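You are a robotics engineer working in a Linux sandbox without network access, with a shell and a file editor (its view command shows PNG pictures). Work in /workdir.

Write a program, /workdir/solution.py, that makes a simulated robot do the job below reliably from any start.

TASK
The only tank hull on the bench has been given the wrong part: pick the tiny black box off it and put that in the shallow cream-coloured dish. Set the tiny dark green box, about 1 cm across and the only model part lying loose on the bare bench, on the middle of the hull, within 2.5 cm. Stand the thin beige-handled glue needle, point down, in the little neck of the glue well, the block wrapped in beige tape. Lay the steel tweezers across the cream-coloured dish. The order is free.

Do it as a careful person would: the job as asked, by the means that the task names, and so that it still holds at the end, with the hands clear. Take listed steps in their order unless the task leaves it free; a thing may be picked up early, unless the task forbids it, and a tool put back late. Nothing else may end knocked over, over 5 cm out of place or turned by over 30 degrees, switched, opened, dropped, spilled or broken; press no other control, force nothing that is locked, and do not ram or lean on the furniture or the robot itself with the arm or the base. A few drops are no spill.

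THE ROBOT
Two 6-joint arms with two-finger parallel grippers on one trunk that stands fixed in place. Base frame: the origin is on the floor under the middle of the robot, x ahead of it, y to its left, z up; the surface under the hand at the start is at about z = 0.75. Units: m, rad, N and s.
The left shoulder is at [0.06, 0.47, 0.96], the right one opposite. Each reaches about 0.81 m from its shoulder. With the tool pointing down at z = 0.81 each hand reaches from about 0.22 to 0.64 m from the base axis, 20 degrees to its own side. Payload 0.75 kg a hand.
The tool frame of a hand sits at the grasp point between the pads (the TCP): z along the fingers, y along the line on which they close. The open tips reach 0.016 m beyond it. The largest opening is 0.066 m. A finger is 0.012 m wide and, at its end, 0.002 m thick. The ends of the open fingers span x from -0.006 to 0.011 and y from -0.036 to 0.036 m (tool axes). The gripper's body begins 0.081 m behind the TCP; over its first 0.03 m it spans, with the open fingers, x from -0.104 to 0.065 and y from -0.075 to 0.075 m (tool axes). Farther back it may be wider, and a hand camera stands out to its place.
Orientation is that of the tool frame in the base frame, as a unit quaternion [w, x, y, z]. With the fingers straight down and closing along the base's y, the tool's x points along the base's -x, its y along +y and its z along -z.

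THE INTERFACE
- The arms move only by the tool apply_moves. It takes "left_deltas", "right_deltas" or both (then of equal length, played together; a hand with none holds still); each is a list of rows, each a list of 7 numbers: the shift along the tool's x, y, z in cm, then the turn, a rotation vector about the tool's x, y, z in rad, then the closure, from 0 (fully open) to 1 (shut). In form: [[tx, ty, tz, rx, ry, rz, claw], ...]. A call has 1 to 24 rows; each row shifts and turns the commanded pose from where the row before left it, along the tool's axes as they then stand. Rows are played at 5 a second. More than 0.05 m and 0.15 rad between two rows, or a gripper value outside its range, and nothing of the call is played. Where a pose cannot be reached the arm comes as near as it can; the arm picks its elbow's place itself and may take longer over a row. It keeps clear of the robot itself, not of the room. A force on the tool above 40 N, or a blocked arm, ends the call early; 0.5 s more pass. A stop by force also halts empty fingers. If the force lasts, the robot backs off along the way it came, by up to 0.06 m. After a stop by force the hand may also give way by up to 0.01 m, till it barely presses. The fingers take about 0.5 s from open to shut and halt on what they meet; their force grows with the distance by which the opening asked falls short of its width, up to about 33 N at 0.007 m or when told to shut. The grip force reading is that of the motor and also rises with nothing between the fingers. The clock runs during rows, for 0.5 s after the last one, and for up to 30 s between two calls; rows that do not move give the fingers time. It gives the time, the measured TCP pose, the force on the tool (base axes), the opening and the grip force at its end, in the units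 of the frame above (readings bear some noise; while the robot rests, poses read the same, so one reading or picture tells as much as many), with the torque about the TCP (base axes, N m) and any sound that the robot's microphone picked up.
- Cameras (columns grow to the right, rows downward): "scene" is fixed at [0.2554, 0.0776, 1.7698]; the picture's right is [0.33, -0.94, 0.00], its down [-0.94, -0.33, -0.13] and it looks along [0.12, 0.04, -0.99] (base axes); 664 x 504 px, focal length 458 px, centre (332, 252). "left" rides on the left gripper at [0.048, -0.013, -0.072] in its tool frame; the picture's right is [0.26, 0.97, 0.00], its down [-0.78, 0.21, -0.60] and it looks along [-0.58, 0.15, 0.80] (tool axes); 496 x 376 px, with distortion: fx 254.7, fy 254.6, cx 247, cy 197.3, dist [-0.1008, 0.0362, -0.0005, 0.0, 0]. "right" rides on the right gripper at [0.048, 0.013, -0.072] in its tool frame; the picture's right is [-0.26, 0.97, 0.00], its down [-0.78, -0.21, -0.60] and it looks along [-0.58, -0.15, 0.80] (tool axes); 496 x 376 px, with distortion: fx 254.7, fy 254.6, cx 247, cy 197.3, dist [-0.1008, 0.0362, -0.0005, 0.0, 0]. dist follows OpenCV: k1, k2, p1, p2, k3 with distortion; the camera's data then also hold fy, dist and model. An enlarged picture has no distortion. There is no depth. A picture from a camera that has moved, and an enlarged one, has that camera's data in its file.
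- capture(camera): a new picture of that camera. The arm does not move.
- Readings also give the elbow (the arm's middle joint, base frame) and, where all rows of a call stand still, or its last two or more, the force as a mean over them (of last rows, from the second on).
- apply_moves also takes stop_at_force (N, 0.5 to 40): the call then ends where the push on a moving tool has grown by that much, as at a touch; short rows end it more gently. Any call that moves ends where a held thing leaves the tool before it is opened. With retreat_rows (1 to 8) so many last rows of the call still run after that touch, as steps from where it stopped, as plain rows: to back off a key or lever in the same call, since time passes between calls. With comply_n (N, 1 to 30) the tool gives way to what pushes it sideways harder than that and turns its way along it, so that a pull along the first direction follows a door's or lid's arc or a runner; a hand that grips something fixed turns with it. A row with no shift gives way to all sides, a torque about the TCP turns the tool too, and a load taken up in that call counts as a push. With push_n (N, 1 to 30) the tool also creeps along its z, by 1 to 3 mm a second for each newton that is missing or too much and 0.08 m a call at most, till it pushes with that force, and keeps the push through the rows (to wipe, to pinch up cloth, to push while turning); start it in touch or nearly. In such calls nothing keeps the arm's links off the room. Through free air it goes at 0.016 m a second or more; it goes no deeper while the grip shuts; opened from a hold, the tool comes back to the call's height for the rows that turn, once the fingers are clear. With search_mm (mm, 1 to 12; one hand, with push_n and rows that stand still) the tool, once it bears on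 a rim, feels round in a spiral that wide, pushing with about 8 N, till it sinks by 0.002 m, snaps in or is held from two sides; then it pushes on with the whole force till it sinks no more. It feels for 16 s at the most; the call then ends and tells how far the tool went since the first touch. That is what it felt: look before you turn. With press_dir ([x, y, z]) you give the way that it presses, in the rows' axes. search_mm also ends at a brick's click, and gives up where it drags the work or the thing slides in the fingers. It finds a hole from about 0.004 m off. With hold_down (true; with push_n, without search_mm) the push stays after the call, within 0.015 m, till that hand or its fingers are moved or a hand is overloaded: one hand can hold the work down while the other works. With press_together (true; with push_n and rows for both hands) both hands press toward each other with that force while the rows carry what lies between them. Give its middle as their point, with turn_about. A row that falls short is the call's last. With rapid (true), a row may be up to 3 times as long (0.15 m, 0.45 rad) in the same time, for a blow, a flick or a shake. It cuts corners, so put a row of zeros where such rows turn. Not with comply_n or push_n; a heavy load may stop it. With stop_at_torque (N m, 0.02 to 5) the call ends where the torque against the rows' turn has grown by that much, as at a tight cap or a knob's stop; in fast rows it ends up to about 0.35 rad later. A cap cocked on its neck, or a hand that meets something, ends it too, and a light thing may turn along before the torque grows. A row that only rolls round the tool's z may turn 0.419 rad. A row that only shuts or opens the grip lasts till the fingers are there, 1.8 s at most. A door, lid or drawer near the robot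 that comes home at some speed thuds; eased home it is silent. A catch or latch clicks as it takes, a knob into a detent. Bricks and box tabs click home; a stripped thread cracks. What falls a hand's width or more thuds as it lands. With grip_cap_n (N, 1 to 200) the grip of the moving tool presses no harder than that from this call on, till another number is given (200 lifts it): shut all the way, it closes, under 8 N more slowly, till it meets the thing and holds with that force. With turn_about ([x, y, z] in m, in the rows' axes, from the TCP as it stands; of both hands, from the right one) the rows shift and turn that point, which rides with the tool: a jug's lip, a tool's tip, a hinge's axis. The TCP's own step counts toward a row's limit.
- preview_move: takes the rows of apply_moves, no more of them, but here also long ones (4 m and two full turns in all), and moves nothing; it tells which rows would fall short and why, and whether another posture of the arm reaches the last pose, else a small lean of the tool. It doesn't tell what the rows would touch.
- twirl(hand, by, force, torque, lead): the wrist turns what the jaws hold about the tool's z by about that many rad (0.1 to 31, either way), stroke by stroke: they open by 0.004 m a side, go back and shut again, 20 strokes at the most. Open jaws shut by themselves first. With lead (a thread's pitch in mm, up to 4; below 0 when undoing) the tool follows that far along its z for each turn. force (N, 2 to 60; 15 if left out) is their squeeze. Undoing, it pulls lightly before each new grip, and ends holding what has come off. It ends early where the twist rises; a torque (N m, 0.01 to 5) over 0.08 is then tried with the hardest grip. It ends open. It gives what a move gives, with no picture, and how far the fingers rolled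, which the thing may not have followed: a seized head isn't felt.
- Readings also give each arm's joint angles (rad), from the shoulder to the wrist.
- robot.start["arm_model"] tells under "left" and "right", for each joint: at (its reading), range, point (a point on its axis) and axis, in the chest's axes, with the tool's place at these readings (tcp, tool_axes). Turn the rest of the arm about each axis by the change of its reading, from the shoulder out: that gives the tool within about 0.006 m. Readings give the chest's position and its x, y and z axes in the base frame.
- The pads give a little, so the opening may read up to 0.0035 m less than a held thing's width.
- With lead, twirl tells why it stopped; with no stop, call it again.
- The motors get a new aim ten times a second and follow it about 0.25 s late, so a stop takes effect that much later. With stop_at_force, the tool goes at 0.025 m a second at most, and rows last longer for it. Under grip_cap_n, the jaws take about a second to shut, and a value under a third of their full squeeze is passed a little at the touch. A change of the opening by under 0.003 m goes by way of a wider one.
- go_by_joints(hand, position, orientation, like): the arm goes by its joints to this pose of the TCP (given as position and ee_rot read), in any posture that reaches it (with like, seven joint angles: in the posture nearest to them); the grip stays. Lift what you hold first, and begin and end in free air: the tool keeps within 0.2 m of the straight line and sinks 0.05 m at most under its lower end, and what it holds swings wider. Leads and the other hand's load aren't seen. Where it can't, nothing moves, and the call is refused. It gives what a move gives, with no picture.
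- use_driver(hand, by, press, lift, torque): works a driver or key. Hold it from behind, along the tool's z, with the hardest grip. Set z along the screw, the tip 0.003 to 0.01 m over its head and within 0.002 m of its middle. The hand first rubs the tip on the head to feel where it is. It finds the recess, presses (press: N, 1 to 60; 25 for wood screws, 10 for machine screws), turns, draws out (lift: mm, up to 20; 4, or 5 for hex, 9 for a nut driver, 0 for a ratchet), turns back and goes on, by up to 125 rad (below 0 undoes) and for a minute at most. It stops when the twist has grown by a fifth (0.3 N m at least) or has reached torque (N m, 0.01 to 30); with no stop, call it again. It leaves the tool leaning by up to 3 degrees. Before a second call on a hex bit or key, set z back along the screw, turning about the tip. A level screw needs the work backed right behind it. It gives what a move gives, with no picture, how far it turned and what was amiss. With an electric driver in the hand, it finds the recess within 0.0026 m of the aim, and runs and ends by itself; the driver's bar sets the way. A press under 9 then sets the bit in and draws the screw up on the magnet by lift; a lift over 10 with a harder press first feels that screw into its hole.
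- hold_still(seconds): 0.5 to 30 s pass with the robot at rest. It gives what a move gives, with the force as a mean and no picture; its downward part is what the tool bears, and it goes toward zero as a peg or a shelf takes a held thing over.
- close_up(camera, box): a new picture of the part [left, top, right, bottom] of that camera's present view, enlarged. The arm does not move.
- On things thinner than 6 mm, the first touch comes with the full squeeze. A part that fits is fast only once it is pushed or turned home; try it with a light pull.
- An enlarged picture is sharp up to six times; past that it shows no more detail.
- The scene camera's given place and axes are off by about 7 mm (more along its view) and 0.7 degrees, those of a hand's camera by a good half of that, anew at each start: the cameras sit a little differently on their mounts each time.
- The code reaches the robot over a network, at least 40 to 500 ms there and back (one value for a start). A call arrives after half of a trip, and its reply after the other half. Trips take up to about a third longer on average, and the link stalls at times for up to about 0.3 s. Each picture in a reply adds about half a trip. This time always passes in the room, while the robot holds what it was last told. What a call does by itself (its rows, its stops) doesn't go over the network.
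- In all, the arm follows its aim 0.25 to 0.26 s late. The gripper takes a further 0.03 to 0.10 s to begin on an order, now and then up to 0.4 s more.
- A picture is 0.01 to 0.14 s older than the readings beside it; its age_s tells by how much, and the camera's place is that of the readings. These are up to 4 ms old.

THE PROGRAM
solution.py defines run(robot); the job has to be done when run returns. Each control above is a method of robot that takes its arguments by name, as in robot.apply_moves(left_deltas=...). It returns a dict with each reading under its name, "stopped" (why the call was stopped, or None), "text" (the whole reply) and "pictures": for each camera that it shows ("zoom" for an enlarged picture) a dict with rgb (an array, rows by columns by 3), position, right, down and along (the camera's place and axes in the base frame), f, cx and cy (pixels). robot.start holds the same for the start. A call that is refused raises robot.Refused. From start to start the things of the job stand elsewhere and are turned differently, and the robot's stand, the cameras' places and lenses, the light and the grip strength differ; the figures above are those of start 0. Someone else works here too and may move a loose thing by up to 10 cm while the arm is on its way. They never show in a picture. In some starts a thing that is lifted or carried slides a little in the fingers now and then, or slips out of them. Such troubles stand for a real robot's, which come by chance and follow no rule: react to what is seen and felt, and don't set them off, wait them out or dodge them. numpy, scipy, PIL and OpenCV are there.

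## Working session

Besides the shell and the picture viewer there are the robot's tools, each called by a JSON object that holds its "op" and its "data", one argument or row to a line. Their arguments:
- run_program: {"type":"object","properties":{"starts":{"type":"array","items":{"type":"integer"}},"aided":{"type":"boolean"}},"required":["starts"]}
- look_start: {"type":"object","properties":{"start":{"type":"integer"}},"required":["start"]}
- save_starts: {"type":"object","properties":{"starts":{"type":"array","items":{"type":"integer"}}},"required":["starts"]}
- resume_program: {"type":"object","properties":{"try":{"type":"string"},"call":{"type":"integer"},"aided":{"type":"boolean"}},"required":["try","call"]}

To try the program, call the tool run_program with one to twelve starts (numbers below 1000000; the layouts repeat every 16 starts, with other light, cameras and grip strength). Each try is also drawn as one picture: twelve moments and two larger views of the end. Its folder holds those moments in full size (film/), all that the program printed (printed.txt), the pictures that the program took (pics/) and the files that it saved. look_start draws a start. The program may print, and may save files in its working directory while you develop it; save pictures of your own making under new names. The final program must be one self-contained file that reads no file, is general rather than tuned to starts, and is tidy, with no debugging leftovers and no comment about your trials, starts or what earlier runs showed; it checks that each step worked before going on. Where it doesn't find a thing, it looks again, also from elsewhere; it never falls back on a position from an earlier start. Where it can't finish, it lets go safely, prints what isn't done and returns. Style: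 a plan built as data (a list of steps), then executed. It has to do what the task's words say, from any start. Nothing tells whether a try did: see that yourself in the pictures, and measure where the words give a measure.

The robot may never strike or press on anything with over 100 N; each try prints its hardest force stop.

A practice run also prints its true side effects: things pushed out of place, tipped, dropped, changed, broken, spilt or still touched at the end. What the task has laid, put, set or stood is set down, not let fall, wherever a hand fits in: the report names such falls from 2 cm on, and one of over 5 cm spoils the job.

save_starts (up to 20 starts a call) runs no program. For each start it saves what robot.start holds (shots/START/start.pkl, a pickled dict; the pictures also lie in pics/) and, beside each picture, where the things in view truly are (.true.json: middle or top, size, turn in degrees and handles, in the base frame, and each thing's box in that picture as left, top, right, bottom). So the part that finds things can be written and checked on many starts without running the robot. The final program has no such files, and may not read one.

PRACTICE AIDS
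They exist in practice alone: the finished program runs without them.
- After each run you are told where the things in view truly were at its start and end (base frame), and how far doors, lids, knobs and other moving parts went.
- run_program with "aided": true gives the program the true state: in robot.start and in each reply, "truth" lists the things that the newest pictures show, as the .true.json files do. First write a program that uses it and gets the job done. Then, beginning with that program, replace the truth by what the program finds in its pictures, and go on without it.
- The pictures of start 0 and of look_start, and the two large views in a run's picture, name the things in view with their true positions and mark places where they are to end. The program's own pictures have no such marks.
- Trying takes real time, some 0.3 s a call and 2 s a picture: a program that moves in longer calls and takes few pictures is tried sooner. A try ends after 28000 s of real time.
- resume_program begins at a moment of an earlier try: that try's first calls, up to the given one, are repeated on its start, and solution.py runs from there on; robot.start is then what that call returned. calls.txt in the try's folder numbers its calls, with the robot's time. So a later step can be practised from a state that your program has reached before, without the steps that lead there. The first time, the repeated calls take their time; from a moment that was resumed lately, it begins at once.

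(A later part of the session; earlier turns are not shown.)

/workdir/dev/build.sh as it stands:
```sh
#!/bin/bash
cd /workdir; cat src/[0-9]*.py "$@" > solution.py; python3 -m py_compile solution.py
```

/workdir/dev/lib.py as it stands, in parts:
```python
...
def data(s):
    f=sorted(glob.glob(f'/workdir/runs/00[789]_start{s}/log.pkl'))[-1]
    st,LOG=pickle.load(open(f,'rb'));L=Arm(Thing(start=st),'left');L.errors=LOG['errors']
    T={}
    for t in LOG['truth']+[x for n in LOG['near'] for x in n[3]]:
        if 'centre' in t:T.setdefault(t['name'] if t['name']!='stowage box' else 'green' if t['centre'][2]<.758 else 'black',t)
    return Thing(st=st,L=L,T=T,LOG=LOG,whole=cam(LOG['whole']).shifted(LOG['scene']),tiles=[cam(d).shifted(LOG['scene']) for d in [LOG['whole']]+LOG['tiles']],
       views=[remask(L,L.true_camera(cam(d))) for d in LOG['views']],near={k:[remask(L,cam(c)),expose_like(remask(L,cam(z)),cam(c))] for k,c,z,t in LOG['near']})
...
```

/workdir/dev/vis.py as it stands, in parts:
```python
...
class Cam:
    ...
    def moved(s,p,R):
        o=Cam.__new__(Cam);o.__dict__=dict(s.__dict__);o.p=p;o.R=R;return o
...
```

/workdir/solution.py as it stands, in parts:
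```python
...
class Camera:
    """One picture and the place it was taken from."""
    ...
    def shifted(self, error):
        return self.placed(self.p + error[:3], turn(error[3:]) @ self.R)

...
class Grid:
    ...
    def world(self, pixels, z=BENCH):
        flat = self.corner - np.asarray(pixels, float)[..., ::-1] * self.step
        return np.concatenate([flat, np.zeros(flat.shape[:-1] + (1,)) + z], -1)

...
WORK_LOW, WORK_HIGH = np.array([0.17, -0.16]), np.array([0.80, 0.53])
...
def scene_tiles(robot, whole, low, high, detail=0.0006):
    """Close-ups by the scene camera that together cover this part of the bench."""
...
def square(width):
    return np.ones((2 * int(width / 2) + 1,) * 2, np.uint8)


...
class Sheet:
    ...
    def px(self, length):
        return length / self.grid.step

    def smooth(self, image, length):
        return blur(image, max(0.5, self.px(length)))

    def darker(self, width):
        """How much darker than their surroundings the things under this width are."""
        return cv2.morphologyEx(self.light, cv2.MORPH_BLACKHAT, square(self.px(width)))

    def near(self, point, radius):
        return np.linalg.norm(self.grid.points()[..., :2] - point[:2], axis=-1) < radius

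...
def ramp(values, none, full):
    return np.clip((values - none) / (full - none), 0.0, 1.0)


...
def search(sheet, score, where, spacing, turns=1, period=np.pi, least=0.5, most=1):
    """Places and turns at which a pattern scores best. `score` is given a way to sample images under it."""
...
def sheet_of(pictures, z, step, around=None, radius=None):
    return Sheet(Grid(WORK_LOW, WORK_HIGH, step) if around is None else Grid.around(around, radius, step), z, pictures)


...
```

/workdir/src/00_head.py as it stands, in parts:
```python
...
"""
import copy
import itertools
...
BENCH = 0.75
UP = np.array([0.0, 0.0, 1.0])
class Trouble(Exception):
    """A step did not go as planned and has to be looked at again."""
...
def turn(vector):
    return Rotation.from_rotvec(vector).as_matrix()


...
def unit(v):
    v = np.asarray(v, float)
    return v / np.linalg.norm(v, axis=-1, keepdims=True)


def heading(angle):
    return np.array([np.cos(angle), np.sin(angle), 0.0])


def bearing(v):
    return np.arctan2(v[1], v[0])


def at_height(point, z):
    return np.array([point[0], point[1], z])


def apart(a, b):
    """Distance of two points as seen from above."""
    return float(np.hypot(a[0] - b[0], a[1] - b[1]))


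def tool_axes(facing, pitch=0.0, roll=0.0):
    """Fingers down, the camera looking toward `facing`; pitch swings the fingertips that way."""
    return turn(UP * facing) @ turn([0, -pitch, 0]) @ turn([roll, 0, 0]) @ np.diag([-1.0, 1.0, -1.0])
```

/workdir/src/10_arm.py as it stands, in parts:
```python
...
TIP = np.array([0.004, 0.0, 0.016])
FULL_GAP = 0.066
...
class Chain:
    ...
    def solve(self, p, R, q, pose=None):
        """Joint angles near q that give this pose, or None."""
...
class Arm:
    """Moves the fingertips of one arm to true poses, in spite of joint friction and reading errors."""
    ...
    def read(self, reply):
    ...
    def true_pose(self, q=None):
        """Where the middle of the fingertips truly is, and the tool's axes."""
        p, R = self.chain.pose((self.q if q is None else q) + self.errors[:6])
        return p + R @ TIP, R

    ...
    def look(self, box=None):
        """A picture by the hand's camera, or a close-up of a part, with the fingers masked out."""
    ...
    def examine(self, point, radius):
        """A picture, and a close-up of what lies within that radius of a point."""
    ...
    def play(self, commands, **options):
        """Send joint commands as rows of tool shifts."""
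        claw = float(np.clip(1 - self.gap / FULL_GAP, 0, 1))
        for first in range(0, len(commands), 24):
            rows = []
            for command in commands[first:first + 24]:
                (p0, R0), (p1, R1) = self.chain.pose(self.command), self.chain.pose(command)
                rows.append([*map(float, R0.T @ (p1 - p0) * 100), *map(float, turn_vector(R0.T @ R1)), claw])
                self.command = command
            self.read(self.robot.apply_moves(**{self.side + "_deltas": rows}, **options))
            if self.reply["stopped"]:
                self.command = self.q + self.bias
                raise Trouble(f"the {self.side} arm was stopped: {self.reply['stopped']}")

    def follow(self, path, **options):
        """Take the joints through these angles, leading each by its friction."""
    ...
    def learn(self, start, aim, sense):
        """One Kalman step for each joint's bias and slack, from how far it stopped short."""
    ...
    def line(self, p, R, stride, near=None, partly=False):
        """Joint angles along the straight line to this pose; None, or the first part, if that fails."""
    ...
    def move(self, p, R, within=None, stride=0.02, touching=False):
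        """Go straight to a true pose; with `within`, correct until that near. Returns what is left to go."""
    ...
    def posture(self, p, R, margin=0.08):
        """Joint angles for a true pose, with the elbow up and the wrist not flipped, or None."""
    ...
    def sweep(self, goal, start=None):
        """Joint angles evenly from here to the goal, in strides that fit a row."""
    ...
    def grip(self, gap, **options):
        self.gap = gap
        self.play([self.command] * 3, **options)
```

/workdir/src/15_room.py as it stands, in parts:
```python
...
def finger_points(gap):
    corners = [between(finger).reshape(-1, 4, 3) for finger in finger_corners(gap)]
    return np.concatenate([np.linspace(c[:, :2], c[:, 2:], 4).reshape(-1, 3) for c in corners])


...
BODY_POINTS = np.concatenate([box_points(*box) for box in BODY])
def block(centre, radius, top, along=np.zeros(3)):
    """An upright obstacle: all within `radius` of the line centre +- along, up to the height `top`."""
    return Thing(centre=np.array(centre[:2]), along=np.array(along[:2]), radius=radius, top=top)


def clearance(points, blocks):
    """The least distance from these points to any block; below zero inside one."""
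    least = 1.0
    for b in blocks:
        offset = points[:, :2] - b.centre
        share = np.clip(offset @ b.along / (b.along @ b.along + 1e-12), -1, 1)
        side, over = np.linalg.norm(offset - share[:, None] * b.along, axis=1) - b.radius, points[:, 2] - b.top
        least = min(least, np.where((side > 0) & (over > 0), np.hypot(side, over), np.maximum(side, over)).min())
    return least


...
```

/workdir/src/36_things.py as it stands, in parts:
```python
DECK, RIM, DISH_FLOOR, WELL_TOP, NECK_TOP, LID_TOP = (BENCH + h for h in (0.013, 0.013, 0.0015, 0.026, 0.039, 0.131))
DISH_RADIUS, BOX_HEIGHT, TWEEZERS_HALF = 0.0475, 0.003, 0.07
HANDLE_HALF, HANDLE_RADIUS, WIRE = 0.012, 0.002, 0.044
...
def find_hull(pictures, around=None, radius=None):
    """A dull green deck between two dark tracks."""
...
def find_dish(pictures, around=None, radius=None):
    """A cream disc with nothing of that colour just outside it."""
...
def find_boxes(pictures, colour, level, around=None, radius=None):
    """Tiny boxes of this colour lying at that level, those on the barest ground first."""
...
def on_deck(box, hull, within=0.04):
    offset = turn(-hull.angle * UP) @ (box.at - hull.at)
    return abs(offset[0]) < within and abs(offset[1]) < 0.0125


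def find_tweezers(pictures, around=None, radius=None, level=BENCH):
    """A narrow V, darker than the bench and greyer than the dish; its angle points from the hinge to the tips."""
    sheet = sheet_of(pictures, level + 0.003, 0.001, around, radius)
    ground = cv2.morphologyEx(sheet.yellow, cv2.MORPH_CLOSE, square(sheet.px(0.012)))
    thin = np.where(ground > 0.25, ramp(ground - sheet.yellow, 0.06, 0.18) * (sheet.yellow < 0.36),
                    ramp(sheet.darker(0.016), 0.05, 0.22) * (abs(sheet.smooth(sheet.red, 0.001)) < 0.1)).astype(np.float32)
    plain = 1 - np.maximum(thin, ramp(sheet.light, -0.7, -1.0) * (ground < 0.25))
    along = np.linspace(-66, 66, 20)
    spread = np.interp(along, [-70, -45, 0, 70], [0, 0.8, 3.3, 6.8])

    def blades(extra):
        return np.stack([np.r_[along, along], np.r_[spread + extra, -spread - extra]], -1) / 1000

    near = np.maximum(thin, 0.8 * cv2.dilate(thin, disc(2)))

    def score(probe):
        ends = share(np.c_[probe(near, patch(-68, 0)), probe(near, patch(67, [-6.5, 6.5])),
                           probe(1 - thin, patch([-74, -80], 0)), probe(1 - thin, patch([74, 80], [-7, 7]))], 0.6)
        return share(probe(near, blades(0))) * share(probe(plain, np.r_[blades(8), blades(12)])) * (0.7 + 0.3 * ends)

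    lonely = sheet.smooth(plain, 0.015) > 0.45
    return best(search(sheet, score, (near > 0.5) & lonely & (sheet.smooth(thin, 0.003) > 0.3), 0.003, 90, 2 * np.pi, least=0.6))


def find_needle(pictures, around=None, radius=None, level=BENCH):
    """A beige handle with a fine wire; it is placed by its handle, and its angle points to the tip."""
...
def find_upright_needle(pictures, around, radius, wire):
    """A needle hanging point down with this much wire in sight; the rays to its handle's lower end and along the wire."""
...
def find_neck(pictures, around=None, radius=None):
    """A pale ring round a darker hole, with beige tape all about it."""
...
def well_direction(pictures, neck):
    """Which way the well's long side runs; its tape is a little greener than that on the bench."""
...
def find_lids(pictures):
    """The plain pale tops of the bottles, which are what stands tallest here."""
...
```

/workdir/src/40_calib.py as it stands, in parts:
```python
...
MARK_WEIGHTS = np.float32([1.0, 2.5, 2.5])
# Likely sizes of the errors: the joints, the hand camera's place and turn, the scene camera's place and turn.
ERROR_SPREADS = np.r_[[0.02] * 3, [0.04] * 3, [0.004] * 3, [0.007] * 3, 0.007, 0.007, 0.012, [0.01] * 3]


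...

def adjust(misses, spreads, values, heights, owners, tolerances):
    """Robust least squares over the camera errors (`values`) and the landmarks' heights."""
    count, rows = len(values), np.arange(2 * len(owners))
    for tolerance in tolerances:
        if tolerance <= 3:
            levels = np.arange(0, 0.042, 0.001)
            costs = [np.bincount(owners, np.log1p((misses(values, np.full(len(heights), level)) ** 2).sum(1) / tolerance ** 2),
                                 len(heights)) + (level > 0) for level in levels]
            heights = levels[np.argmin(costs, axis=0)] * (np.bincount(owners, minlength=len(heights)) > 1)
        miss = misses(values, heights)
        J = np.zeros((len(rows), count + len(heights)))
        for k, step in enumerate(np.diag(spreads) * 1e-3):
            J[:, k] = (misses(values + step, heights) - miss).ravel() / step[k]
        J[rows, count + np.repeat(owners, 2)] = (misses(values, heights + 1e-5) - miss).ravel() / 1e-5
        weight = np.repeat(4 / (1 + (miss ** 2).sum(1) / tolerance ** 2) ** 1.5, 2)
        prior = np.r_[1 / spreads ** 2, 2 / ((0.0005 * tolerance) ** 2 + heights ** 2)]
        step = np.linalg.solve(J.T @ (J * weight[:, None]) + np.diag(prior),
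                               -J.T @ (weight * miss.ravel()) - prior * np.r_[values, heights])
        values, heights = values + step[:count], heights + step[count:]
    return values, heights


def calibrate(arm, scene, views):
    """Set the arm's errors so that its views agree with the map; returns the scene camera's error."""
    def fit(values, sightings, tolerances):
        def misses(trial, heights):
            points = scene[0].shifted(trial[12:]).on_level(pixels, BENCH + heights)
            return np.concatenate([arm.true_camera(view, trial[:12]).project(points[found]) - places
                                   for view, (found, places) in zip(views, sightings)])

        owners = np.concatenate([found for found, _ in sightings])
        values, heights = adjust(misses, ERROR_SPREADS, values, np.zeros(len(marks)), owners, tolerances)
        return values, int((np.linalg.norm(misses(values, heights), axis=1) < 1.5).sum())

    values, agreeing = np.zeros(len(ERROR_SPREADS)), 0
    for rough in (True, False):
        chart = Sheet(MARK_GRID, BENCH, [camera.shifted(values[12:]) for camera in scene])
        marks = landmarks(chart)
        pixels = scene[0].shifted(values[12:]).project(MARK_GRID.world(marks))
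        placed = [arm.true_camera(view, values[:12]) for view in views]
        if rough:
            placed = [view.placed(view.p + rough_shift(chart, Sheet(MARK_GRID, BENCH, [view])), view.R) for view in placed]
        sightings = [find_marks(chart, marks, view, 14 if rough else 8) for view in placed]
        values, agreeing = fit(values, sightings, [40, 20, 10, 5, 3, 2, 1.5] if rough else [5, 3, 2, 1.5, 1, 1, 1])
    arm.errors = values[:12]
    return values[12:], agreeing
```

View /workdir/v/t.png

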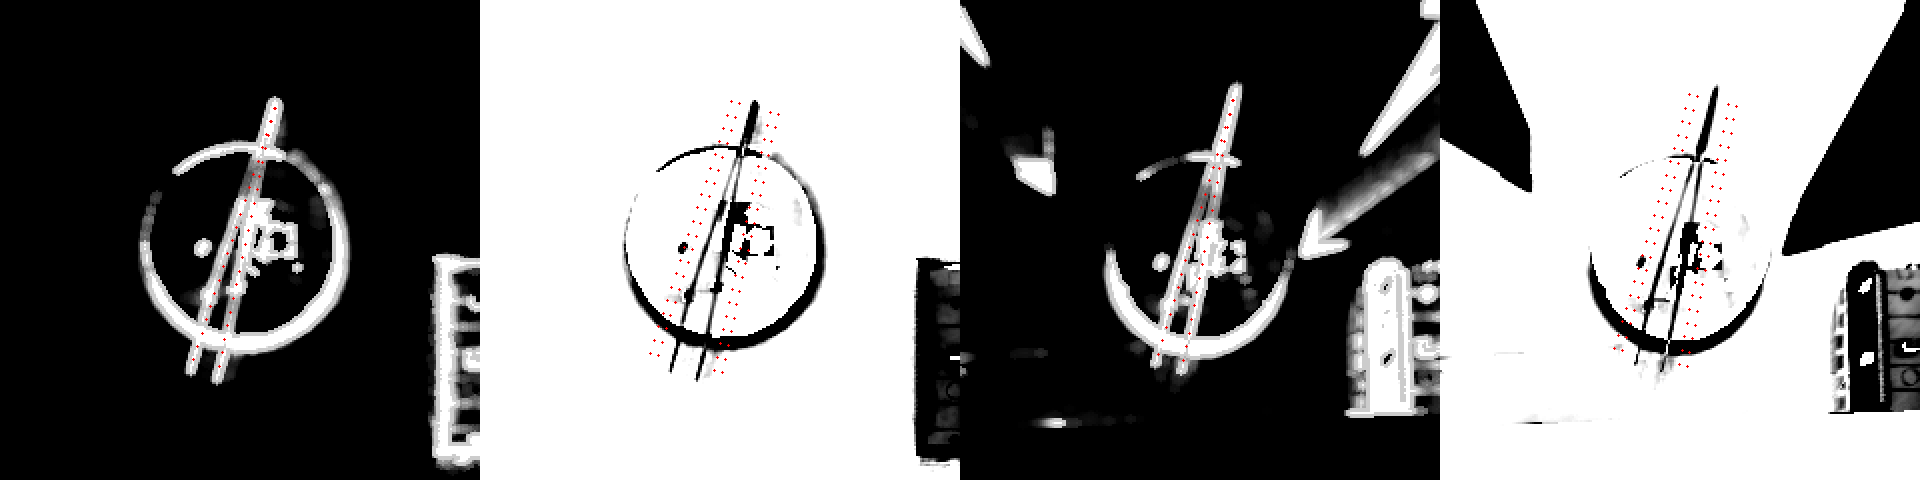

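```bash
cd /workdir; python - <<'E'
def sub(f,a,b):
    s=open(f).read();assert s.count(a)==1,(f,a,s.count(a));open(f,'w').write(s.replace(a,b))
T='src/36_things.py'
sub(T,'''    ground = cv2.morphologyEx(sheet.yellow, cv2.MORPH_CLOSE, square(sheet.px(0.012)))
    thin = np.where(ground > 0.25, ramp(ground - sheet.yellow, 0.06, 0.18) * (sheet.yellow < 0.36),
''','''    ground = np.minimum(cv2.morphologyEx(sheet.yellow, cv2.MORPH_CLOSE, square(sheet.px(0.012))), 0.36)
    thin = np.where(ground > 0.25, ramp(ground - sheet.yellow, 0.05, 0.15),
''')
sub(T,'def find_tweezers(pictures, around=None, radius=None, level=BENCH):','def find_tweezers(pictures, around, radius, level, least, within=9.0):')
sub(T,'''    lonely = sheet.smooth(plain, 0.015) > 0.45
    return best(search(sheet, score, (near > 0.5) & lonely & (sheet.smooth(thin, 0.003) > 0.3), 0.003, 90, 2 * np.pi, least=0.6))''',
'''    where = (near > 0.5) & (sheet.smooth(plain, 0.015) > 0.45) & (sheet.smooth(thin, 0.003) > 0.2)
    if around is not None:
        where &= sheet.near(around, within)
    return best(search(sheet, score, where, 0.003, 90, 2 * np.pi, least=least))''')
R='src/15_room.py'
s=open(R).read()
s=s[:s.index('def clearance(')]+'''def clearances(points, blocks):
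    """The least distance from these points to each block; below zero inside it."""
    distances = []
    for b in blocks:
        offset = points[:, :2] - b.centre
        share = np.clip(offset @ b.along / (b.along @ b.along + 1e-12), -1, 1)
        side, over = np.linalg.norm(offset - share[:, None] * b.along, axis=1) - b.radius, points[:, 2] - b.top
        distances.append(np.where((side > 0) & (over > 0), np.hypot(side, over), np.maximum(side, over)).min())
    return np.array(distances)


def clearance(points, blocks):
    return clearances(points, blocks).min(initial=1.0)


LOW_THINGS, TALL_THINGS = block((0, 0), 9.0, BENCH + 0.018), block((0, 0), 9.0, BENCH + 0.14)
NO_LOAD = np.zeros((0, 3))


def outline(arm, load):
    """Points all over the hand and its load, measured from the middle of the fingertips."""
    return np.concatenate([BODY_POINTS, finger_points(max(arm.gap, arm.opening)), load])


def travel(arm, p, R, blocks, load=NO_LOAD, margin=0.015):
    """Take the hand and its load to a pose by the lowest of a few routes that is clear."""
    shape = outline(arm, load)

    def room(q):
        here, axes = arm.true_pose(q)
        return clearances(here + shape @ axes.T, blocks + [LOW_THINGS])

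    goal = arm.posture(p, R)
    if goal is None:
        raise Trouble(f"the {arm.side} arm cannot reach {np.round(p, 3)}")
    at_ends = np.minimum(room(arm.q), room(goal))
    wanted = np.minimum(margin, at_ends - 0.2 * abs(at_ends) - 0.001)
    ends = [(arm.true_pose(), arm.q), ((p, R), goal)]
    best, most = None, -1.0
    for level in [0.0, 0.785, 0.80, 0.82, 0.84, 0.86, 0.88, 0.90, 0.93, 0.96, 1.0, 1.05]:
        ramps = [[q] + (arm.line(at_height(at, level), axes, 0.02, q, partly=True) if level > at[2] else [])
                 for (at, axes), q in ends]
        across = arm.sweep(ramps[1][-1], ramps[0][-1])
        path = ramps[0][1:] + across + ramps[1][-2::-1]
        spare = min((room(q) - wanted).min() for q in path)
        if spare > most:
            best, most = path, spare
        if spare >= 0:
            break
    if most < -0.6 * margin:
        raise Trouble(f"there is no clear way to {np.round(p, 3)}")
    DEBUG > 1 and print('   travel', level, round(most, 4), len(best))
    arm.learn(*arm.follow(best + [goal]))


'''
open(R,'w').write(s)
K='src/40_calib.py'
sub(K,'''def calibrate(arm, scene, views):
    """Set the arm's errors so that its views agree with the map; returns the scene camera's error."""
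''','''def calibrate(arm, scene, views, spreads):
    """Set the arm's errors so that its views agree with the map; returns the map's error and how many sightings agree."""
''')
sub(K,'adjust(misses, ERROR_SPREADS, values','adjust(misses, spreads, values')
sub(K,'np.zeros(len(ERROR_SPREADS)), 0','np.zeros(len(spreads)), 0')
sub(K,'''# Likely sizes of the errors: the joints, the hand camera's place and turn, the scene camera's place and turn.
ERROR_SPREADS = np.r_[[0.02] * 3, [0.04] * 3, [0.004] * 3, [0.007] * 3, 0.007, 0.007, 0.012, [0.01] * 3]
''','''# Likely sizes of the errors: an arm's joints, its camera's place and turn; the scene camera's place and turn.
ARM_SPREADS = np.r_[[0.02] * 3, [0.04] * 3, [0.004] * 3, [0.007] * 3]
SCENE_SPREADS = np.r_[0.007, 0.007, 0.012, [0.01] * 3]
''')
sub('src/10_arm.py','''                self.command = self.q + self.bias
''','''                DEBUG and print('  STOP', first, len(rows), self.reply['text'][:400])
                self.command = self.q + self.bias
                self.doubt[:, 0, 0] += 0.02 ** 2
''')
E
cat > src/50_job.py <<'E'
# ---------------------------------------------------------------- what is known of the bench

ASIDE = {"left": (np.array([0.2, 0.72, 0.98]), tool_axes(1.06)), "right": (np.array([0.3, -0.5, 1.0]), tool_axes(0.0))}
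ASIDE_LOADED = np.array([0.27, 0.52, BENCH + 0.035])
# Views that register a hand's camera: the spot looked at, then facing, pitch and roll in degrees.
TOURS = {
    "left": [((0.46, 0.27), 0, 0, 0), ((0.36, 0.20), -20, -15, 15), ((0.32, 0.13), -90, -30, 0), ((0.32, 0.13), -60, -10, -15),
             ((0.43, 0.17), -90, 0, 0), ((0.38, 0.15), -150, -10, 0), ((0.38, 0.15), 45, -10, 10), ((0.38, 0.15), 90, -20, 0),
             ((0.32, 0.13), 0, -30, 0), ((0.36, 0.10), -30, 25, 0), ((0.35, 0.12), -75, 25, 0), ((0.42, 0.22), -100, 0, 25),
             ((0.40, 0.20), -45, 0, -25)],
    "right": [((0.34, 0.10), 55, 25, 0), ((0.34, 0.10), 70, 0, 15), ((0.36, 0.12), 85, 20, 0), ((0.34, 0.10), 110, 0, -15),
              ((0.32, 0.10), 110, 25, 0)],
}
SEARCH_SPOTS = [at_height(spot, BENCH) for spot in itertools.product((0.32, 0.46, 0.6), (0.05, 0.19, 0.33))]


def viewpoint(arm, point, R, distance, slant):
    """Where the fingertips go so that the camera sees a point this far off, `slant` from the fingers' direction."""
    sight = unit([-slant, -0.1 * np.sign(arm.mount[0][1]), 1.0])
    return point - R @ (distance * sight + arm.mount[0] - TIP)


class Job:
    """The working arm, the arm that lends its camera, and where things were last seen."""

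    def __init__(self, robot):
        self.robot = robot
        self.arm, self.helper = Arm(robot, "left"), Arm(robot, "right")
        self.scene_error = np.zeros(6)
        self.map = None
        self.lids = []
        self.seen = {}
        self.fresh = set()
        self.held = None

    def placed(self, name):
        return name in self.seen and self.seen[name].placed

    def blocks(self, *without):
        if self.map is None:
            return [TALL_THINGS]
        blocks = [block(lid.at, radius, top) for lid in self.lids for radius, top in ((0.03, 0.868), (0.018, 0.888))]
        for name, thing in self.seen.items():
            if name not in without:
                blocks += SHAPES[name](thing)
        return blocks

    def load(self):
        return self.held.points if self.held else NO_LOAD

    def go(self, p, R, *without, margin=0.012):
        travel(self.arm, p, R, self.blocks(*without), self.load(), margin)
        self.check_hold()

    def room(self, p, R, gap, *without):
        """How clear of other things the hand would be at this pose; None if the arm does not reach it."""
        if self.arm.posture(p, R) is None:
            return None
        return min(clearance(p + BODY_POINTS @ R.T, self.blocks() + [LOW_THINGS]),
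                   clearance(p + np.r_[finger_points(gap), self.load()] @ R.T, self.blocks(*without)))

    def check_hold(self):
        if self.held and self.arm.opening < self.held.thinnest:
            name, self.held = self.held.name, None
            raise Trouble(f"the {name} is not in the fingers")

    def rise(self):
        """Lift the hand straight up until it and its load are clear of everything."""
        p, R = self.arm.true_pose()
        points = p + outline(self.arm, self.load()) @ R.T
        height = next((h for h in np.arange(0, 0.07, 0.005) if clearance(points + h * UP, self.blocks() + [LOW_THINGS]) > 0.006), 0.07)
        path = self.arm.line(p + height * UP, R, 0.008, partly=True)
        if height and path:
            self.arm.follow(path)

    def park(self, arm):
        p, R = ASIDE[arm.side]
        if np.linalg.norm(arm.true_pose()[0] - p) > 0.05:
            travel(arm, p, R, self.blocks(), margin=0.03)

    def step_aside(self):
        """Take both hands out of the scene camera's view; a load stays low over the bench."""
        self.rise()
        self.park(self.helper)
        if self.held:
            self.go(ASIDE_LOADED, tool_axes(0.0, self.held.pitch))
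        else:
            self.park(self.arm)

    def scene(self):
        self.step_aside()
        whole = Camera(self.robot.capture(camera="scene")["pictures"]["scene"])
        return [camera.shifted(self.scene_error) for camera in [whole] + scene_tiles(self.robot, whole, WORK_LOW, WORK_HIGH)]

    def tour(self, arm):
        views = []
        for spot, *angles in TOURS[arm.side]:
            R = tool_axes(*np.radians(angles))
            places = [viewpoint(arm, at_height(spot, BENCH), R, distance, 0.26 if angles[1] < 20 else 0.1)
                      for distance in np.arange(0.2, 0.5, 0.005)]
            place = min(places, key=lambda p: abs(p[2] - TALL_THINGS.top - 0.035))
            if arm.posture(place, R) is not None:
                travel(arm, place, R, [TALL_THINGS])
                views.append(arm.look())
        return views

    def register(self):
        """Make the scene camera and both arms agree on where things are."""
        self.scene_error = np.zeros(6)
        scene = self.scene()
        self.scene_error, agreeing = calibrate(self.arm, scene, self.tour(self.arm), np.r_[ARM_SPREADS, SCENE_SPREADS])
        DEBUG and print('cal', agreeing, np.degrees(self.arm.errors[:6]).round(1))
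        if agreeing < 200:
            raise Trouble("the hand's pictures do not agree with the map")
        self.park(self.arm)
        scene = [camera.shifted(self.scene_error) for camera in scene]
        _, agreeing = calibrate(self.helper, scene, self.tour(self.helper), np.r_[ARM_SPREADS, 1e-3 * SCENE_SPREADS])
        DEBUG and print('cal', agreeing, np.degrees(self.helper.errors[:6]).round(1))

    def update(self, name, pictures, around=None, radius=None):
        thing = FINDERS[name](self, pictures, around, radius)
        DEBUG and print('  see', name, thing and (thing.at.round(4).tolist(), round(np.degrees(thing.angle)), round(float(thing.score), 2), getattr(thing, 'placed', '')))
        if thing:
            self.seen[name] = thing
            self.fresh.add(name)
        return thing

    def survey(self):
        self.map = self.scene()
        lids = find_lids(self.map)
        self.lids = lids if len(lids) >= len(self.lids) else self.lids + lids
        self.fresh = set()
        for name in FINDERS:
            if not (self.held and self.held.name == name):
                self.update(name, self.map)

    def view(self, point, R, distance, slant, radius):
        """Bring the camera to bear on a point, with the hand turned as near to R as there is room for."""
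        options = sorted(itertools.product((0, 0.02, 0.05, 0.09), (0, 0.2, -0.2, 0.4, -0.4), (0, 0.2, -0.2, 0.4, -0.4)),
                         key=lambda option: 8 * option[0] + abs(option[1]) + abs(option[2]))
        for farther, pitch, roll in options:
            leaning = R @ turn([roll, pitch, 0])
            p = viewpoint(self.arm, point, leaning, distance + farther, slant)
            points = p + np.r_[finger_points(self.arm.gap), self.load()] @ leaning.T
            if points[:, 2].min() > LOW_THINGS.top + 0.005 and (self.room(p, leaning, self.arm.gap) or 0) > 0.012:
                self.go(p, leaning)
                return self.arm.examine(point, radius)
        raise Trouble(f"there is no room to look at {np.round(point, 3)}")

    def find(self, name):
        """Where the scene camera has not shown a thing, look for it with the hand's camera."""
        if name in self.fresh:
            return
        if not self.held:
            self.arm.grip(FULL_GAP)
        for spot in [self.seen[known].at for known in (name, "dish", "hull") if known in self.seen] + SEARCH_SPOTS:
            try:
                pictures = self.view(spot, tool_axes(bearing(spot - self.arm.chain.points[0]), 0.1), 0.19, 0.3, 0.07)
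            except Trouble:
                continue
            if self.update(name, pictures, spot, 0.11):
                return
        raise Trouble(f"the {name} is not to be seen")


E
cat > src/55_locate.py <<'E'
def locate_box(colour):
    def locate(job, pictures, around, radius):
        hull, dish = job.seen.get("hull"), job.seen.get("dish")

        def on_hull(box):
            return hull and on_deck(box, hull)

        def in_dish(box):
            return dish and apart(box.at, dish.at) < DISH_RADIUS

        def loose(box):
            return box.score > 0.6 and not in_dish(box)

        # Only a close look tells the black box from the other parts in the dish.
        places = [(DECK, on_hull), (BENCH, loose)] + [(DISH_FLOOR, in_dish)] * (colour == "black" and around is not None)
        for level, belongs in places:
            area = (hull.at, 0.055) if hull and level == DECK and around is None else (around, radius)
            for box in filter(belongs, find_boxes(pictures, colour, level, *area)):
                box.placed = belongs is in_dish if colour == "black" else belongs is on_hull and apart(box.at, hull.at) < 0.018
                return box
        return None

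    return locate


def locate_tweezers(job, pictures, around, radius):
    dish = job.seen.get("dish")
    tweezers = dish and find_tweezers(pictures, dish.at, 0.12, RIM, 0.58, DISH_RADIUS)
    if tweezers:
        along, across, _ = abs(turn(-tweezers.angle * UP) @ (tweezers.at - dish.at))
        tweezers.level = RIM
        tweezers.placed = across < 0.025 and along + np.sqrt(DISH_RADIUS ** 2 - across ** 2) < TWEEZERS_HALF - 0.005
        return tweezers
    tweezers = find_tweezers(pictures, around, radius, BENCH, 0.9 if around is None else 0.8)
    if tweezers:
        tweezers.level, tweezers.placed = BENCH, False
    return tweezers


def locate_needle(job, pictures, around, radius):
    needle = find_needle(pictures, around, radius)
    if needle:
        needle.standing = needle.placed = False
    return needle


def locate_dish(job, pictures, around, radius):
    """The dish, and the spot in it that is farthest from the parts that lie there."""
    dish = find_dish(pictures, around, radius)
    if dish:
        sheet = sheet_of(pictures, DISH_FLOOR, 0.001, dish.at, 0.05)
        free = sheet.seen & sheet.near(dish.at, 0.039) & (sheet.darker(0.05) < 0.55)
        space = cv2.distanceTransform(free.astype(np.uint8), cv2.DIST_L2, 5)
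        dish.spot = sheet.grid.world(cv2.minMaxLoc(space)[3], DISH_FLOOR)
    return dish


def locate_well(job, pictures, around, radius):
    neck = find_neck(pictures, around, radius)
    if neck:
        neck.angle = well_direction(pictures, neck)
    return neck


FINDERS = {
    "hull": lambda job, *where: find_hull(*where),
    "dish": locate_dish,
    "well": locate_well,
    "black box": locate_box("black"),
    "green box": locate_box("green"),
    "tweezers": locate_tweezers,
    "needle": locate_needle,
}
SHAPES = {
    "hull": lambda hull: [block(hull.at, 0.022, BENCH + 0.018, 0.034 * heading(hull.angle))],
    "dish": lambda dish: [block(dish.at, DISH_RADIUS, RIM)],
    "well": lambda neck: [block(neck.at, 0.03, NECK_TOP - 0.008, 0.036 * heading(neck.angle)), block(neck.at, 0.008, NECK_TOP)],
    "black box": lambda box: [],
    "green box": lambda box: [],
    "tweezers": lambda t: [block(t.at, 0.007, t.level + 0.009, (TWEEZERS_HALF - 0.005) * heading(t.angle))],
    "needle": lambda needle: [block(needle.at, 0.022, NECK_TOP + 0.035)] * needle.standing,
}


E
cat > src/60_steps.py <<'E'
# ---------------------------------------------------------------- picking up and setting down

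SQUEEZE = 12.0
HOVER = 0.025


def choose_axes(job, point, gap, options, *without, offset=np.zeros(3)):
    """Of (cost, facing, pitch, roll), the cheapest and roomiest way to bring `offset` of the tool to a point."""
    chosen, lowest = None, np.inf
    for cost, *angles in sorted(options):
        if cost >= lowest:
            break
        R = tool_axes(*angles)
        p = point - R @ offset
        room = job.room(p, R, gap, *without)
        if room is None or room < 0.002 or job.arm.posture(p + HOVER * UP, R) is None:
            continue
        cost += 60 * max(0.0, 0.02 - room) + 0.05 * abs(job.arm.posture(p, R)[5])
        if cost < lowest:
            chosen, lowest = Thing(R=R, facing=angles[0], pitch=angles[1], roll=angles[2], cost=cost), cost
    if chosen is None:
        raise Trouble(f"there is no room for the hand at {np.round(point, 3)}")
    DEBUG and print('  axes', np.degrees([chosen.facing, chosen.pitch, chosen.roll]).round(), round(lowest, 2))
    return chosen


def leanings(facings, pitches, rolls, liked=0.0):
    """Options for choose_axes from (cost, facing) pairs and from pitches and rolls in degrees."""
    return [(cost + abs(pitch - liked) + 1.5 * abs(roll), facing, pitch, roll)
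            for cost, facing in facings for pitch in np.radians(pitches) for roll in np.radians(rolls)]


def any_facing(step):
    return [(0.0, facing) for facing in np.radians(np.arange(-165, 120, step))]


def touch_down(arm, point, R, gap):
    """Lower the fingertips onto the surface at this point, until they bear on it lightly."""
    opened, closed = (-(finger_points(width) @ R.T)[:, 2].min() for width in (gap, 0.004))
    for _ in range(3):
        arm.move(point + (opened + 0.006) * UP, R, within=0.0014, stride=0.008)
        for depth in (0.002, 0.004, 0.006, 0.008):
            left = arm.move(point + (closed - depth) * UP, R, stride=0.003, touching=True)
            if -left[2] > 0.0026 + opened - closed:
                break
        DEBUG and print('  touch', depth, (left * 1e3).round(1), 'level', round((-depth - left[2] + closed - opened) * 1e3, 1))
        if apart(left, (0, 0)) < 0.0035:
            break


def lift(job, height):
    p, R = job.arm.true_pose()
    job.arm.move(p + height * UP, R, stride=0.008)
    job.check_hold()


def grasp(job, name, point, axes, gap, **held):
    arm = job.arm
    arm.grip(gap)
    job.go(point + HOVER * UP, axes.R, name, margin=0.006)
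    touch_down(arm, point, axes.R, gap)
    arm.grip(0.0, grip_cap_n=SQUEEZE)
    DEBUG and print('  gap', arm.opening, arm.reply['left_grasp_force'])
    job.held = Thing(name=name, pitch=axes.pitch, **held)
    del job.seen[name]
    lift(job, HOVER)
    DEBUG and print('  gap', arm.opening, arm.reply['left_grasp_force'])


def set_down(job, point, axes, wider):
    job.go(point + HOVER * UP, axes.R, margin=0.006)
    touch_down(job.arm, point, axes.R, 0.004)
    job.check_hold()
    DEBUG and print('  gap', job.arm.opening)
    job.held = None
    job.arm.grip(job.arm.opening + wider)
    lift(job, HOVER)
    job.arm.grip(FULL_GAP)


def set_aside(job, facings):
    """Lay what is held on the nearest part of the bench that is bare enough for it."""
    sheet = sheet_of(job.map, BENCH, 0.004)
    bare = sheet.seen & (sheet.smooth(sheet.light, 0.004) > -0.3) & (abs(sheet.yellow) < 0.15)
    space = cv2.distanceTransform(bare.astype(np.uint8), cv2.DIST_L2, 5) * sheet.grid.step
    needed = 0.025 + np.linalg.norm(job.load(), axis=1).max(initial=0.02)
    here = job.arm.true_pose()[0]
    for spot in sorted(sheet.grid.points()[::4, ::4][space[::4, ::4] > needed], key=lambda spot: apart(spot, here)):
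        try:
            axes = choose_axes(job, spot, 0.03, leanings(facings, [np.degrees(job.held.pitch)], [0]))
        except Trouble:
            continue
        return set_down(job, spot, axes, 0.02)
    raise Trouble(f"there is no bare place for the {job.held.name}")


def steady(job, name, look, radius):
    """Look at a thing from near by, and again from its new place if it has moved."""
    for _ in range(4):
        before = job.seen[name]
        thing = job.update(name, look(before), before.at, radius)
        if thing is None:
            raise Trouble(f"the {name} is not where it was")
        if apart(thing.at, before.at) < 0.012:
            return thing
    raise Trouble(f"the {name} does not stay in its place")


# ---------------------------------------------------------------- the boxes

def pick_box(job, name):
    gap = 0.017

    def axes_for(box):
        facings = [(0.0 if k % 2 == 0 else 0.8, box.angle + k * np.pi / 2) for k in range(4)]
        return choose_axes(job, box.at, gap, leanings(facings, (0, 10, -10, 20, -20), (0, 10, -10)), *["hull"] * int(box.at[2] == DECK))

    job.arm.grip(FULL_GAP)
    box = steady(job, name, lambda box: job.view(box.at, axes_for(box).R, 0.125, 0.35, 0.02), 0.04)
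    grasp(job, name, box.at, axes_for(box), gap, thinnest=0.0012, points=NO_LOAD)


def put_box(job, name, holder, spot, facings):
    def axes_for(thing):
        pitches = np.degrees(job.held.pitch) + np.array([0, 8, -8, 16, -16])
        return choose_axes(job, spot(thing), 0.012, leanings(facings(thing), pitches, (0, 8, -8), job.held.pitch), holder)

    from_above = job.seen[holder]
    thing = steady(job, holder, lambda thing: job.view(thing.at, axes_for(thing).R, 0.135, 0.25, 0.05), 0.17)
    if holder == "dish" and apart(thing.at, from_above.at) < 0.004:
        thing = from_above
    set_down(job, spot(thing), axes_for(thing), 0.007)
    box = job.update(name, job.arm.examine(spot(thing), 0.02), spot(thing), 0.03)
    if not (box and box.placed):
        raise Trouble(f"the {name} is not seen on the {holder}")


def put_in_dish(job, name):
    put_box(job, name, "dish", lambda dish: dish.spot, lambda dish: any_facing(30))


def put_on_hull(job, name):
    put_box(job, name, "hull", lambda hull: hull.at, lambda hull: [(0.0, hull.angle + side * np.pi / 2) for side in (-1, 1)])


# ---------------------------------------------------------------- the tweezers

def pick_tweezers(job, name):
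    gap = 0.024

    def axes_for(tweezers):
        facings = [(0.0, tweezers.angle), (0.0, tweezers.angle + np.pi)]
        options = leanings(facings, np.arange(-45, 46, 5), np.arange(-35, 36, 5))
        return choose_axes(job, at_height(tweezers.at, tweezers.level), gap, options, name, *["dish"] * int(tweezers.level == RIM))

    job.arm.grip(FULL_GAP)
    tweezers = steady(job, name, lambda tweezers: job.view(tweezers.at, axes_for(tweezers).R, 0.19, 0.45, 0.075), 0.19)
    axes = axes_for(tweezers)
    points = np.linspace(-TWEEZERS_HALF, TWEEZERS_HALF, 9)[:, None] * heading(tweezers.angle) @ axes.R
    grasp(job, name, at_height(tweezers.at, tweezers.level), axes, gap, thinnest=0.0005, points=points)


def lay_tweezers(job, name):
    def axes_for(dish):
        return choose_axes(job, dish.at, 0.024, leanings(any_facing(15), [np.degrees(job.held.pitch)], (0, 8, -8, 16, -16)), "dish")

    dish = steady(job, "dish", lambda dish: job.view(dish.at, axes_for(dish).R, 0.135, 0.25, 0.05), 0.17)
    set_down(job, dish.at, axes_for(dish), 0.02)


# ---------------------------------------------------------------- the needle

SIDE_VIEWS = np.radians([50, 115, 65, 100])
WELL_DEPTH = 0.035


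def needle_points(shoulder, along):
    """Points from the end of the needle's handle to its tip; the shoulder is where the wire begins."""
    return shoulder + np.linspace(-2 * HANDLE_HALF, WIRE, 12)[:, None] * along


def pick_needle(job, name):
    """Grip the handle so that the wire runs forward from the fingers and can be swung to point down."""
    gap, liked = 0.015, np.radians(-20)

    def grip_point(needle):
        return at_height(needle.at, BENCH) + 0.002 * heading(needle.angle)

    def axes_for(needle):
        forward = leanings([(0.0, needle.angle + np.pi)], np.arange(-30, -5, 4), (0, 8, -8), liked)
        anyhow = leanings([(3.0, needle.angle), (3.0, needle.angle + np.pi)], (0, 10, 20, -10), (0, 10, -10))
        return choose_axes(job, grip_point(needle), gap, forward + anyhow)

    job.arm.grip(FULL_GAP)
    needle = steady(job, name, lambda n: job.view(n.at + 0.02 * heading(n.angle), axes_for(n).R, 0.16, 0.3, 0.045), 0.14)
    axes = axes_for(needle)
    along = heading(needle.angle) @ axes.R
    grasp(job, name, grip_point(needle), axes, gap, thinnest=0.001, points=needle_points((HANDLE_HALF - 0.002) * along, along))


def sight_needle(job, shoulder, wire):
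    """The needle's shoulder and direction over the well, from two side views by the other hand's camera."""
    helper, neck, sightings = job.helper, job.seen["well"].at, []
    facing_now = bearing(helper.true_pose()[1][:, 2])
    for facing in [*sorted(SIDE_VIEWS[:2], key=lambda f: abs(f - facing_now)), *SIDE_VIEWS[2:]]:
        R = tool_axes(facing, np.radians(32))
        p = viewpoint(helper, neck + 0.025 * UP, R, 0.25, 0.3)
        if any(abs(facing - other.facing) < 0.5 for other in sightings) or helper.posture(p, R) is None:
            continue
        if np.linalg.norm(helper.true_pose()[0] - p) > 0.015:
            travel(helper, p, R, [TALL_THINGS])
        pictures = helper.examine((neck + shoulder) / 2, 0.022 + 0.4 * np.linalg.norm(shoulder - neck))
        seen = find_neck(pictures, neck, 0.03)
        if seen is None:
            DEBUG and print('  no neck')
            continue
        swing = turn(np.cross(unit(seen.at - pictures[0].p), unit(neck - pictures[0].p)))
        sighting = find_upright_needle([camera.placed(camera.p, swing @ camera.R) for camera in pictures], shoulder, 0.025, wire)
        DEBUG and print('  side', round(np.degrees(facing)), ((seen.at - neck) * 1e3).round(1), round(seen.score, 2), sighting and round(sighting.score, 2))
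        if sighting:
            sighting.facing = facing
            sightings.append(sighting)
        if len(sightings) == 2:
            across = [np.eye(3) - np.outer(s.rays[0], s.rays[0]) for s in sightings]
            at = np.linalg.solve(sum(across), sum(a @ s.eye for a, s in zip(across, sightings)))
            direction = unit(np.cross(*(np.cross(*s.rays) for s in sightings)))
            DEBUG and print('  needle', ((at - shoulder) * 1e3).round(1), direction.round(3), round(np.linalg.norm(across[0] @ (at - sightings[0].eye)) * 1e3, 1))
            if np.linalg.norm(across[0] @ (at - sightings[0].eye)) < 0.002:
                return at, -np.sign(direction[2]) * direction
            sightings.pop(0)
    raise Trouble("the needle is not seen over the well")


def check_needle(job, wire):
    """See how the needle now sits in the fingers; returns how far its ends have moved there."""
    before = job.held.points
    p, R = job.arm.true_pose()
    shoulder, direction = sight_needle(job, p + R @ (before[-1] - WIRE * unit(before[-1] - before[0])), wire)
    job.held.points = needle_points((shoulder - p) @ R, direction @ R)
    return np.linalg.norm(job.held.points - before, axis=1).max()


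def upright_axes(job, neck):
    """The tool's axes that hang the needle straight down, and how deep it can go in with them."""
    along = job.held.points[-1] - job.held.points[0]
    upright, choices = np.arctan2(along[0], along[2]), []
    options = [(abs(facing + 0.8) / 4 + 8 * lean, facing, upright - lean, 0.0)
               for facing in np.radians(np.arange(-105, 16, 15)) for lean in (0.0, 0.08)]
    for slide in (0.004, 0.009, 0.014):
        with contextlib.suppress(Trouble):
            axes = choose_axes(job, neck - (WELL_DEPTH - slide) * UP, 0.03, options, "well", offset=job.held.points[-1])
            choices.append((axes.cost + 60 * slide, WELL_DEPTH - slide, axes.R))
    if not choices or along[0] < 0:
        pointing = np.pi / 2 - np.pi * (along[0] > 0)
        set_aside(job, [(abs(turned), pointing + turned) for turned in (0.0, 0.4, -0.4, 0.8, -0.8)])
        raise Trouble("the needle needs a new grip")
    return min(choices, key=lambda choice: choice[0])[1:]


def stand_needle(job, name):
    arm, neck = job.arm, job.seen["well"].at

    def tip_at(height):
        return neck + height * UP - R @ job.held.points[-1]

    for _ in range(6):
        depth, R = upright_axes(job, neck)
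        job.go(tip_at(0.016), R, margin=0.01)
        if check_needle(job, WIRE - 0.005) > 0.008:
            continue
        arm.move(tip_at(0.005), R, within=0.0012, stride=0.006)
        arm.move(tip_at(-0.01), R, stride=0.003)
        job.check_hold()
        check_needle(job, WIRE - 0.014)
        tip = arm.true_pose()[0] + arm.true_pose()[1] @ job.held.points[-1]
        DEBUG and print('  tip', ((tip - neck) * 1e3).round(1))
        if apart(tip, neck) < 0.0052 and tip[2] < NECK_TOP - 0.004:
            break
        lift(job, 0.025)
    else:
        raise Trouble("the needle does not go into the neck")
    arm.move(tip_at(-depth), R, stride=0.004, touching=True)
    job.held = None
    needle = job.seen[name] = Thing(at=neck, standing=True, placed=False)
    arm.grip(0.012)
    arm.grip(0.035)
    arm.move(arm.true_pose()[0] - 0.04 * R[:, 2], R)
    shoulder, _ = sight_needle(job, neck + (WIRE - WELL_DEPTH) * UP, 0.006)
    needle.placed = apart(shoulder, neck) < 0.011 and 0 < shoulder[2] - NECK_TOP < 0.025


E
cat > src/70_run.py <<'E'
# ---------------------------------------------------------------- the plan

Step = collections.namedtuple("Step", "thing holder pick put wording")
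PLAN = [
    Step("black box", "dish", pick_box, put_in_dish, "put the black box in the dish"),
    Step("green box", "hull", pick_box, put_on_hull, "set the green box on the middle of the hull"),
    Step("tweezers", "dish", pick_tweezers, lay_tweezers, "lay the tweezers across the dish"),
    Step("needle", "well", pick_needle, stand_needle, "stand the needle in the glue well"),
]
TRIES = 6


def attempt(job, action, *arguments):
    """Whether the action went through; if not, the reason is printed and the hold is checked."""
    try:
        action(*arguments)
        return True
    except (Trouble, job.robot.Refused) as trouble:
        print(f"Trouble: {trouble}")
    with contextlib.suppress(Trouble, job.robot.Refused):
        job.arm.grip(job.arm.gap)
        job.check_hold()
    return False


def do_step(job, step):
    if not job.held:
        job.find(step.thing)
        if job.placed(step.thing):
            return
    job.find(step.holder)
    if not job.held:
        step.pick(job, step.thing)
    step.put(job, step.thing)


def let_go(job):
    for _ in range(3):
        if job.held:
            attempt(job, job.rise)
            attempt(job, set_aside, job, any_facing(30))


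def run(robot):
    job = Job(robot)
    tries = collections.Counter()
    registered = any(attempt(job, job.register) for _ in range(3))
    while registered and any(attempt(job, job.survey) for _ in range(3)):
        waiting = [step for step in PLAN if not job.placed(step.thing) and tries[step] < TRIES]
        step = next((step for step in waiting if not job.held or job.held.name == step.thing), None)
        if step is None:
            break
        tries[step] += 1
        DEBUG and print('==', step.thing, tries[step], job.arm.reply['t'])
        attempt(job, do_step, job, step)
        if tries[step] == TRIES:
            let_go(job)
    let_go(job)
    attempt(job, job.step_aside)
    for step in PLAN:
        print("Done:" if job.placed(step.thing) else "Not done:", step.wording)
E
sed -i 's/^import copy$/import collections\nimport contextlib\nimport copy/' src/00_head.py
cat > dev/dbg.py <<'E'
DEBUG = 1
_run = run
def run(robot):
    import builtins, sys, time, traceback
    out = open('full.txt', 'w'); real = builtins.print; t0 = time.time()
    def pr(*a, **k):
        real(*a, file=out, flush=True)
        if str(a[0]).startswith(('Trouble', 'Not done')): real(*a)
    globals()['print'] = pr
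    try: _run(robot)
    except Exception: pr('Trouble CRASH', traceback.format_exc()[-700:])
    real('real s', round(time.time() - t0))
E
dev/build.sh dev/dbg.py; wc -l solution.py
```

```text
1522 solution.py
```

```bash
cd /workdir/dev; export OMP_NUM_THREADS=1 OPENBLAS_NUM_THREADS=1; cat > plan.py <<'E'
from lib import *
import solution as S
S.DEBUG=0
def test(s):
    D=data(s);job=Job(Thing(start=D.st,Refused=KeyError));job.arm.errors=D.L.errors;out=[]
    f=f'/tmp/seen{s}.pkl'
    job.map=D.tiles
    if os.path.exists(f):job.lids,job.seen=pickle.load(open(f,'rb'))
    else:
        job.lids=find_lids(D.tiles)
        for n in FINDERS:job.update(n,D.tiles)
        pickle.dump((job.lids,job.seen),open(f,'wb'))
    def follow(self,path,**o):
        q0=self.q;self.q=np.array(path[-1]);self.top=max(getattr(self,'top',0),max(self.true_pose(q)[0][2] for q in path));return q0,self.q,np.zeros(6)
    def grip(self,gap,**o):self.gap=gap;self.opening=max(gap,.004)
    Arm.follow=follow;Arm.grip=grip;Arm.examine=lambda *a:None
    old=S.choose_axes
    def ca(*a,**k):
        r=old(*a,**k);ca.last=r;return r
    S.choose_axes=ca
    def upd(n,P,around=None,radius=None):
        if n not in job.seen:job.seen[n]=Thing(at=around,placed=True)
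        return job.seen[n]
    job.update=upd
    def sn(job,sh,wire):
        for f in SIDE_VIEWS:
            R=tool_axes(f,np.radians(32));p=viewpoint(job.helper,job.seen['well'].at+.025*UP,R,.25,.3)
            if job.helper.posture(p,R) is None:out.append('NOSIDE%d'%np.degrees(f))
        if not job.held:return sh,-UP
        return sh,job.arm.true_pose()[1]@unit(job.held.points[-1]-job.held.points[0])
    S.sight_needle=sn
    for step in PLAN:
        try:
            job.step_aside()
            for fn in(step.pick,step.put):
                job.arm.top=0;fn(job,step.thing);r=ca.last
                out.append('%d/%d/%d(%.1f)'%(*np.round(np.degrees([r.facing,r.pitch,r.roll])),r.cost))
            out.append('top%d |'%((job.arm.top-BENCH)*1e3))
        except Trouble as e:out.append('TROUBLE '+str(e));job.held=None
    S.choose_axes=old
    return f'{s} '+' '.join(out)
if __name__=='__main__':
    from multiprocessing import Pool
    with Pool(2) as p:
        for r in p.imap(test,[int(a) for a in sys.argv[1:]] or range(16)):print(r,flush=True)
E
time python plan.py
```

```text
0 90/0/0(0.1) -15/0/0(0.0) top55 | -45/0/0(0.0) 90/0/0(0.1) top55 | 331/25/0(0.4) -15/25/0(0.5) top56 | 270/-6/0(0.3) -45/79/0(1.4) top149 |
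1 90/0/0(0.1) -15/0/0(0.0) top56 | -27/0/0(0.0) 91/0/0(0.1) top56 | 22/20/-10(0.7) -15/20/0(0.4) top57 | 270/-10/0(0.2) -45/80/0(0.8) top150 |
2 90/0/0(0.1) -45/0/0(0.0) top55 | -45/0/0(0.3) 90/0/0(0.1) top55 | 332/15/-15(0.7) -30/15/0(0.3) top57 | 270/-18/8(1.2) -45/72/0(0.0) top150 |
3 -92/0/0(0.0) -15/0/0(0.0) top55 | 23/0/0(0.1) 91/0/0(0.1) top55 | 324/25/0(0.4) -15/25/0(0.5) top57 | 270/-10/0(0.2) -45/80/0(0.8) top149 |
4 90/0/0(0.1) -15/0/0(0.0) top55 | -39/0/0(0.0) 90/0/0(0.1) top55 | 264/0/15(0.5) -15/0/0(0.0) top55 | 270/-10/0(0.2) -45/80/0(0.8) top149 |
5 93/0/0(0.1) -15/0/0(0.0) top56 | -74/0/0(0.0) 91/0/0(0.1) top56 | 176/-15/0(0.9) 0/-15/0(0.3) top70 | 270/-10/0(0.3) -45/80/0(0.8) top150 |
6 -94/0/0(0.0) -15/0/0(0.0) top56 | -53/0/0(0.0) -90/0/0(0.0) top56 | 363/30/0(1.3) -30/30/0(0.6) top56 | 269/-6/0(0.3) -45/79/0(1.4) top150 |
7 90/0/0(0.1) 75/0/0(0.1) top55 | -104/0/0(0.1) -90/0/0(0.0) top55 | 329/30/0(0.5) -15/30/0(0.5) top55 | 270/-10/0(0.3) -45/80/0(0.8) top149 |
8 90/0/0(0.1) -15/8/0(0.1) top56 | 14/0/0(0.1) 90/0/0(0.1) top55 | 415/0/-30(0.9) -75/0/8(0.3) top55 | 270/-10/0(0.3) -45/80/0(0.8) top150 |
9 90/0/0(0.1) -15/0/0(0.0) top56 | -8/0/0(0.0) 90/0/0(0.1) top56 | 14/20/-25(1.0) -15/20/0(0.4) top57 | 270/-6/0(0.3) -45/79/0(1.4) top150 |
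10 90/0/0(0.1) -15/0/0(0.0) top55 | -72/0/0(0.0) -90/0/0(0.0) top55 | 397/5/-15(0.5) -15/5/0(0.1) top56 | 270/-10/0(0.3) -45/80/0(0.8) top149 |
11 90/0/0(0.1) -15/0/0(0.0) top55 | 37/0/0(0.1) 90/0/0(0.1) top55 | 84/-5/-5(0.3) -15/-5/0(0.1) top54 | 270/-10/0(0.2) -45/80/0(0.8) top150 |
12 90/0/0(0.1) -15/0/0(0.0) top55 | 360/0/0(0.0) 89/0/0(0.1) top55 | 356/0/0(1.1) -15/0/0(0.0) top55 | 270/-10/0(0.2) -45/80/0(0.8) top149 |
13 90/0/0(0.1) -15/0/0(0.0) top55 | -45/0/0(0.0) -89/0/0(0.0) top55 | 322/30/-5(1.0) -15/30/0(0.6) top55 | 90/0/0(3.1) TROUBLE the needle needs a new grip
14 90/0/0(0.1) -15/0/0(0.0) top55 | -67/0/0(0.2) 90/0/0(0.1) top55 | 347/20/0(0.4) -15/20/0(0.4) top57 | 270/-10/0(0.2) -45/80/0(0.8) top150 |
15 90/0/0(0.1) -15/0/0(0.0) top55 | -74/0/0(0.0) 90/0/0(0.1) top55 | 302/15/0(0.3) -30/15/0(0.3) top57 | 270/-10/0(0.3) -45/80/0(0.8) top150 |
real	3m23.667s
user	5m8.214s
sys	0m26.898s
```

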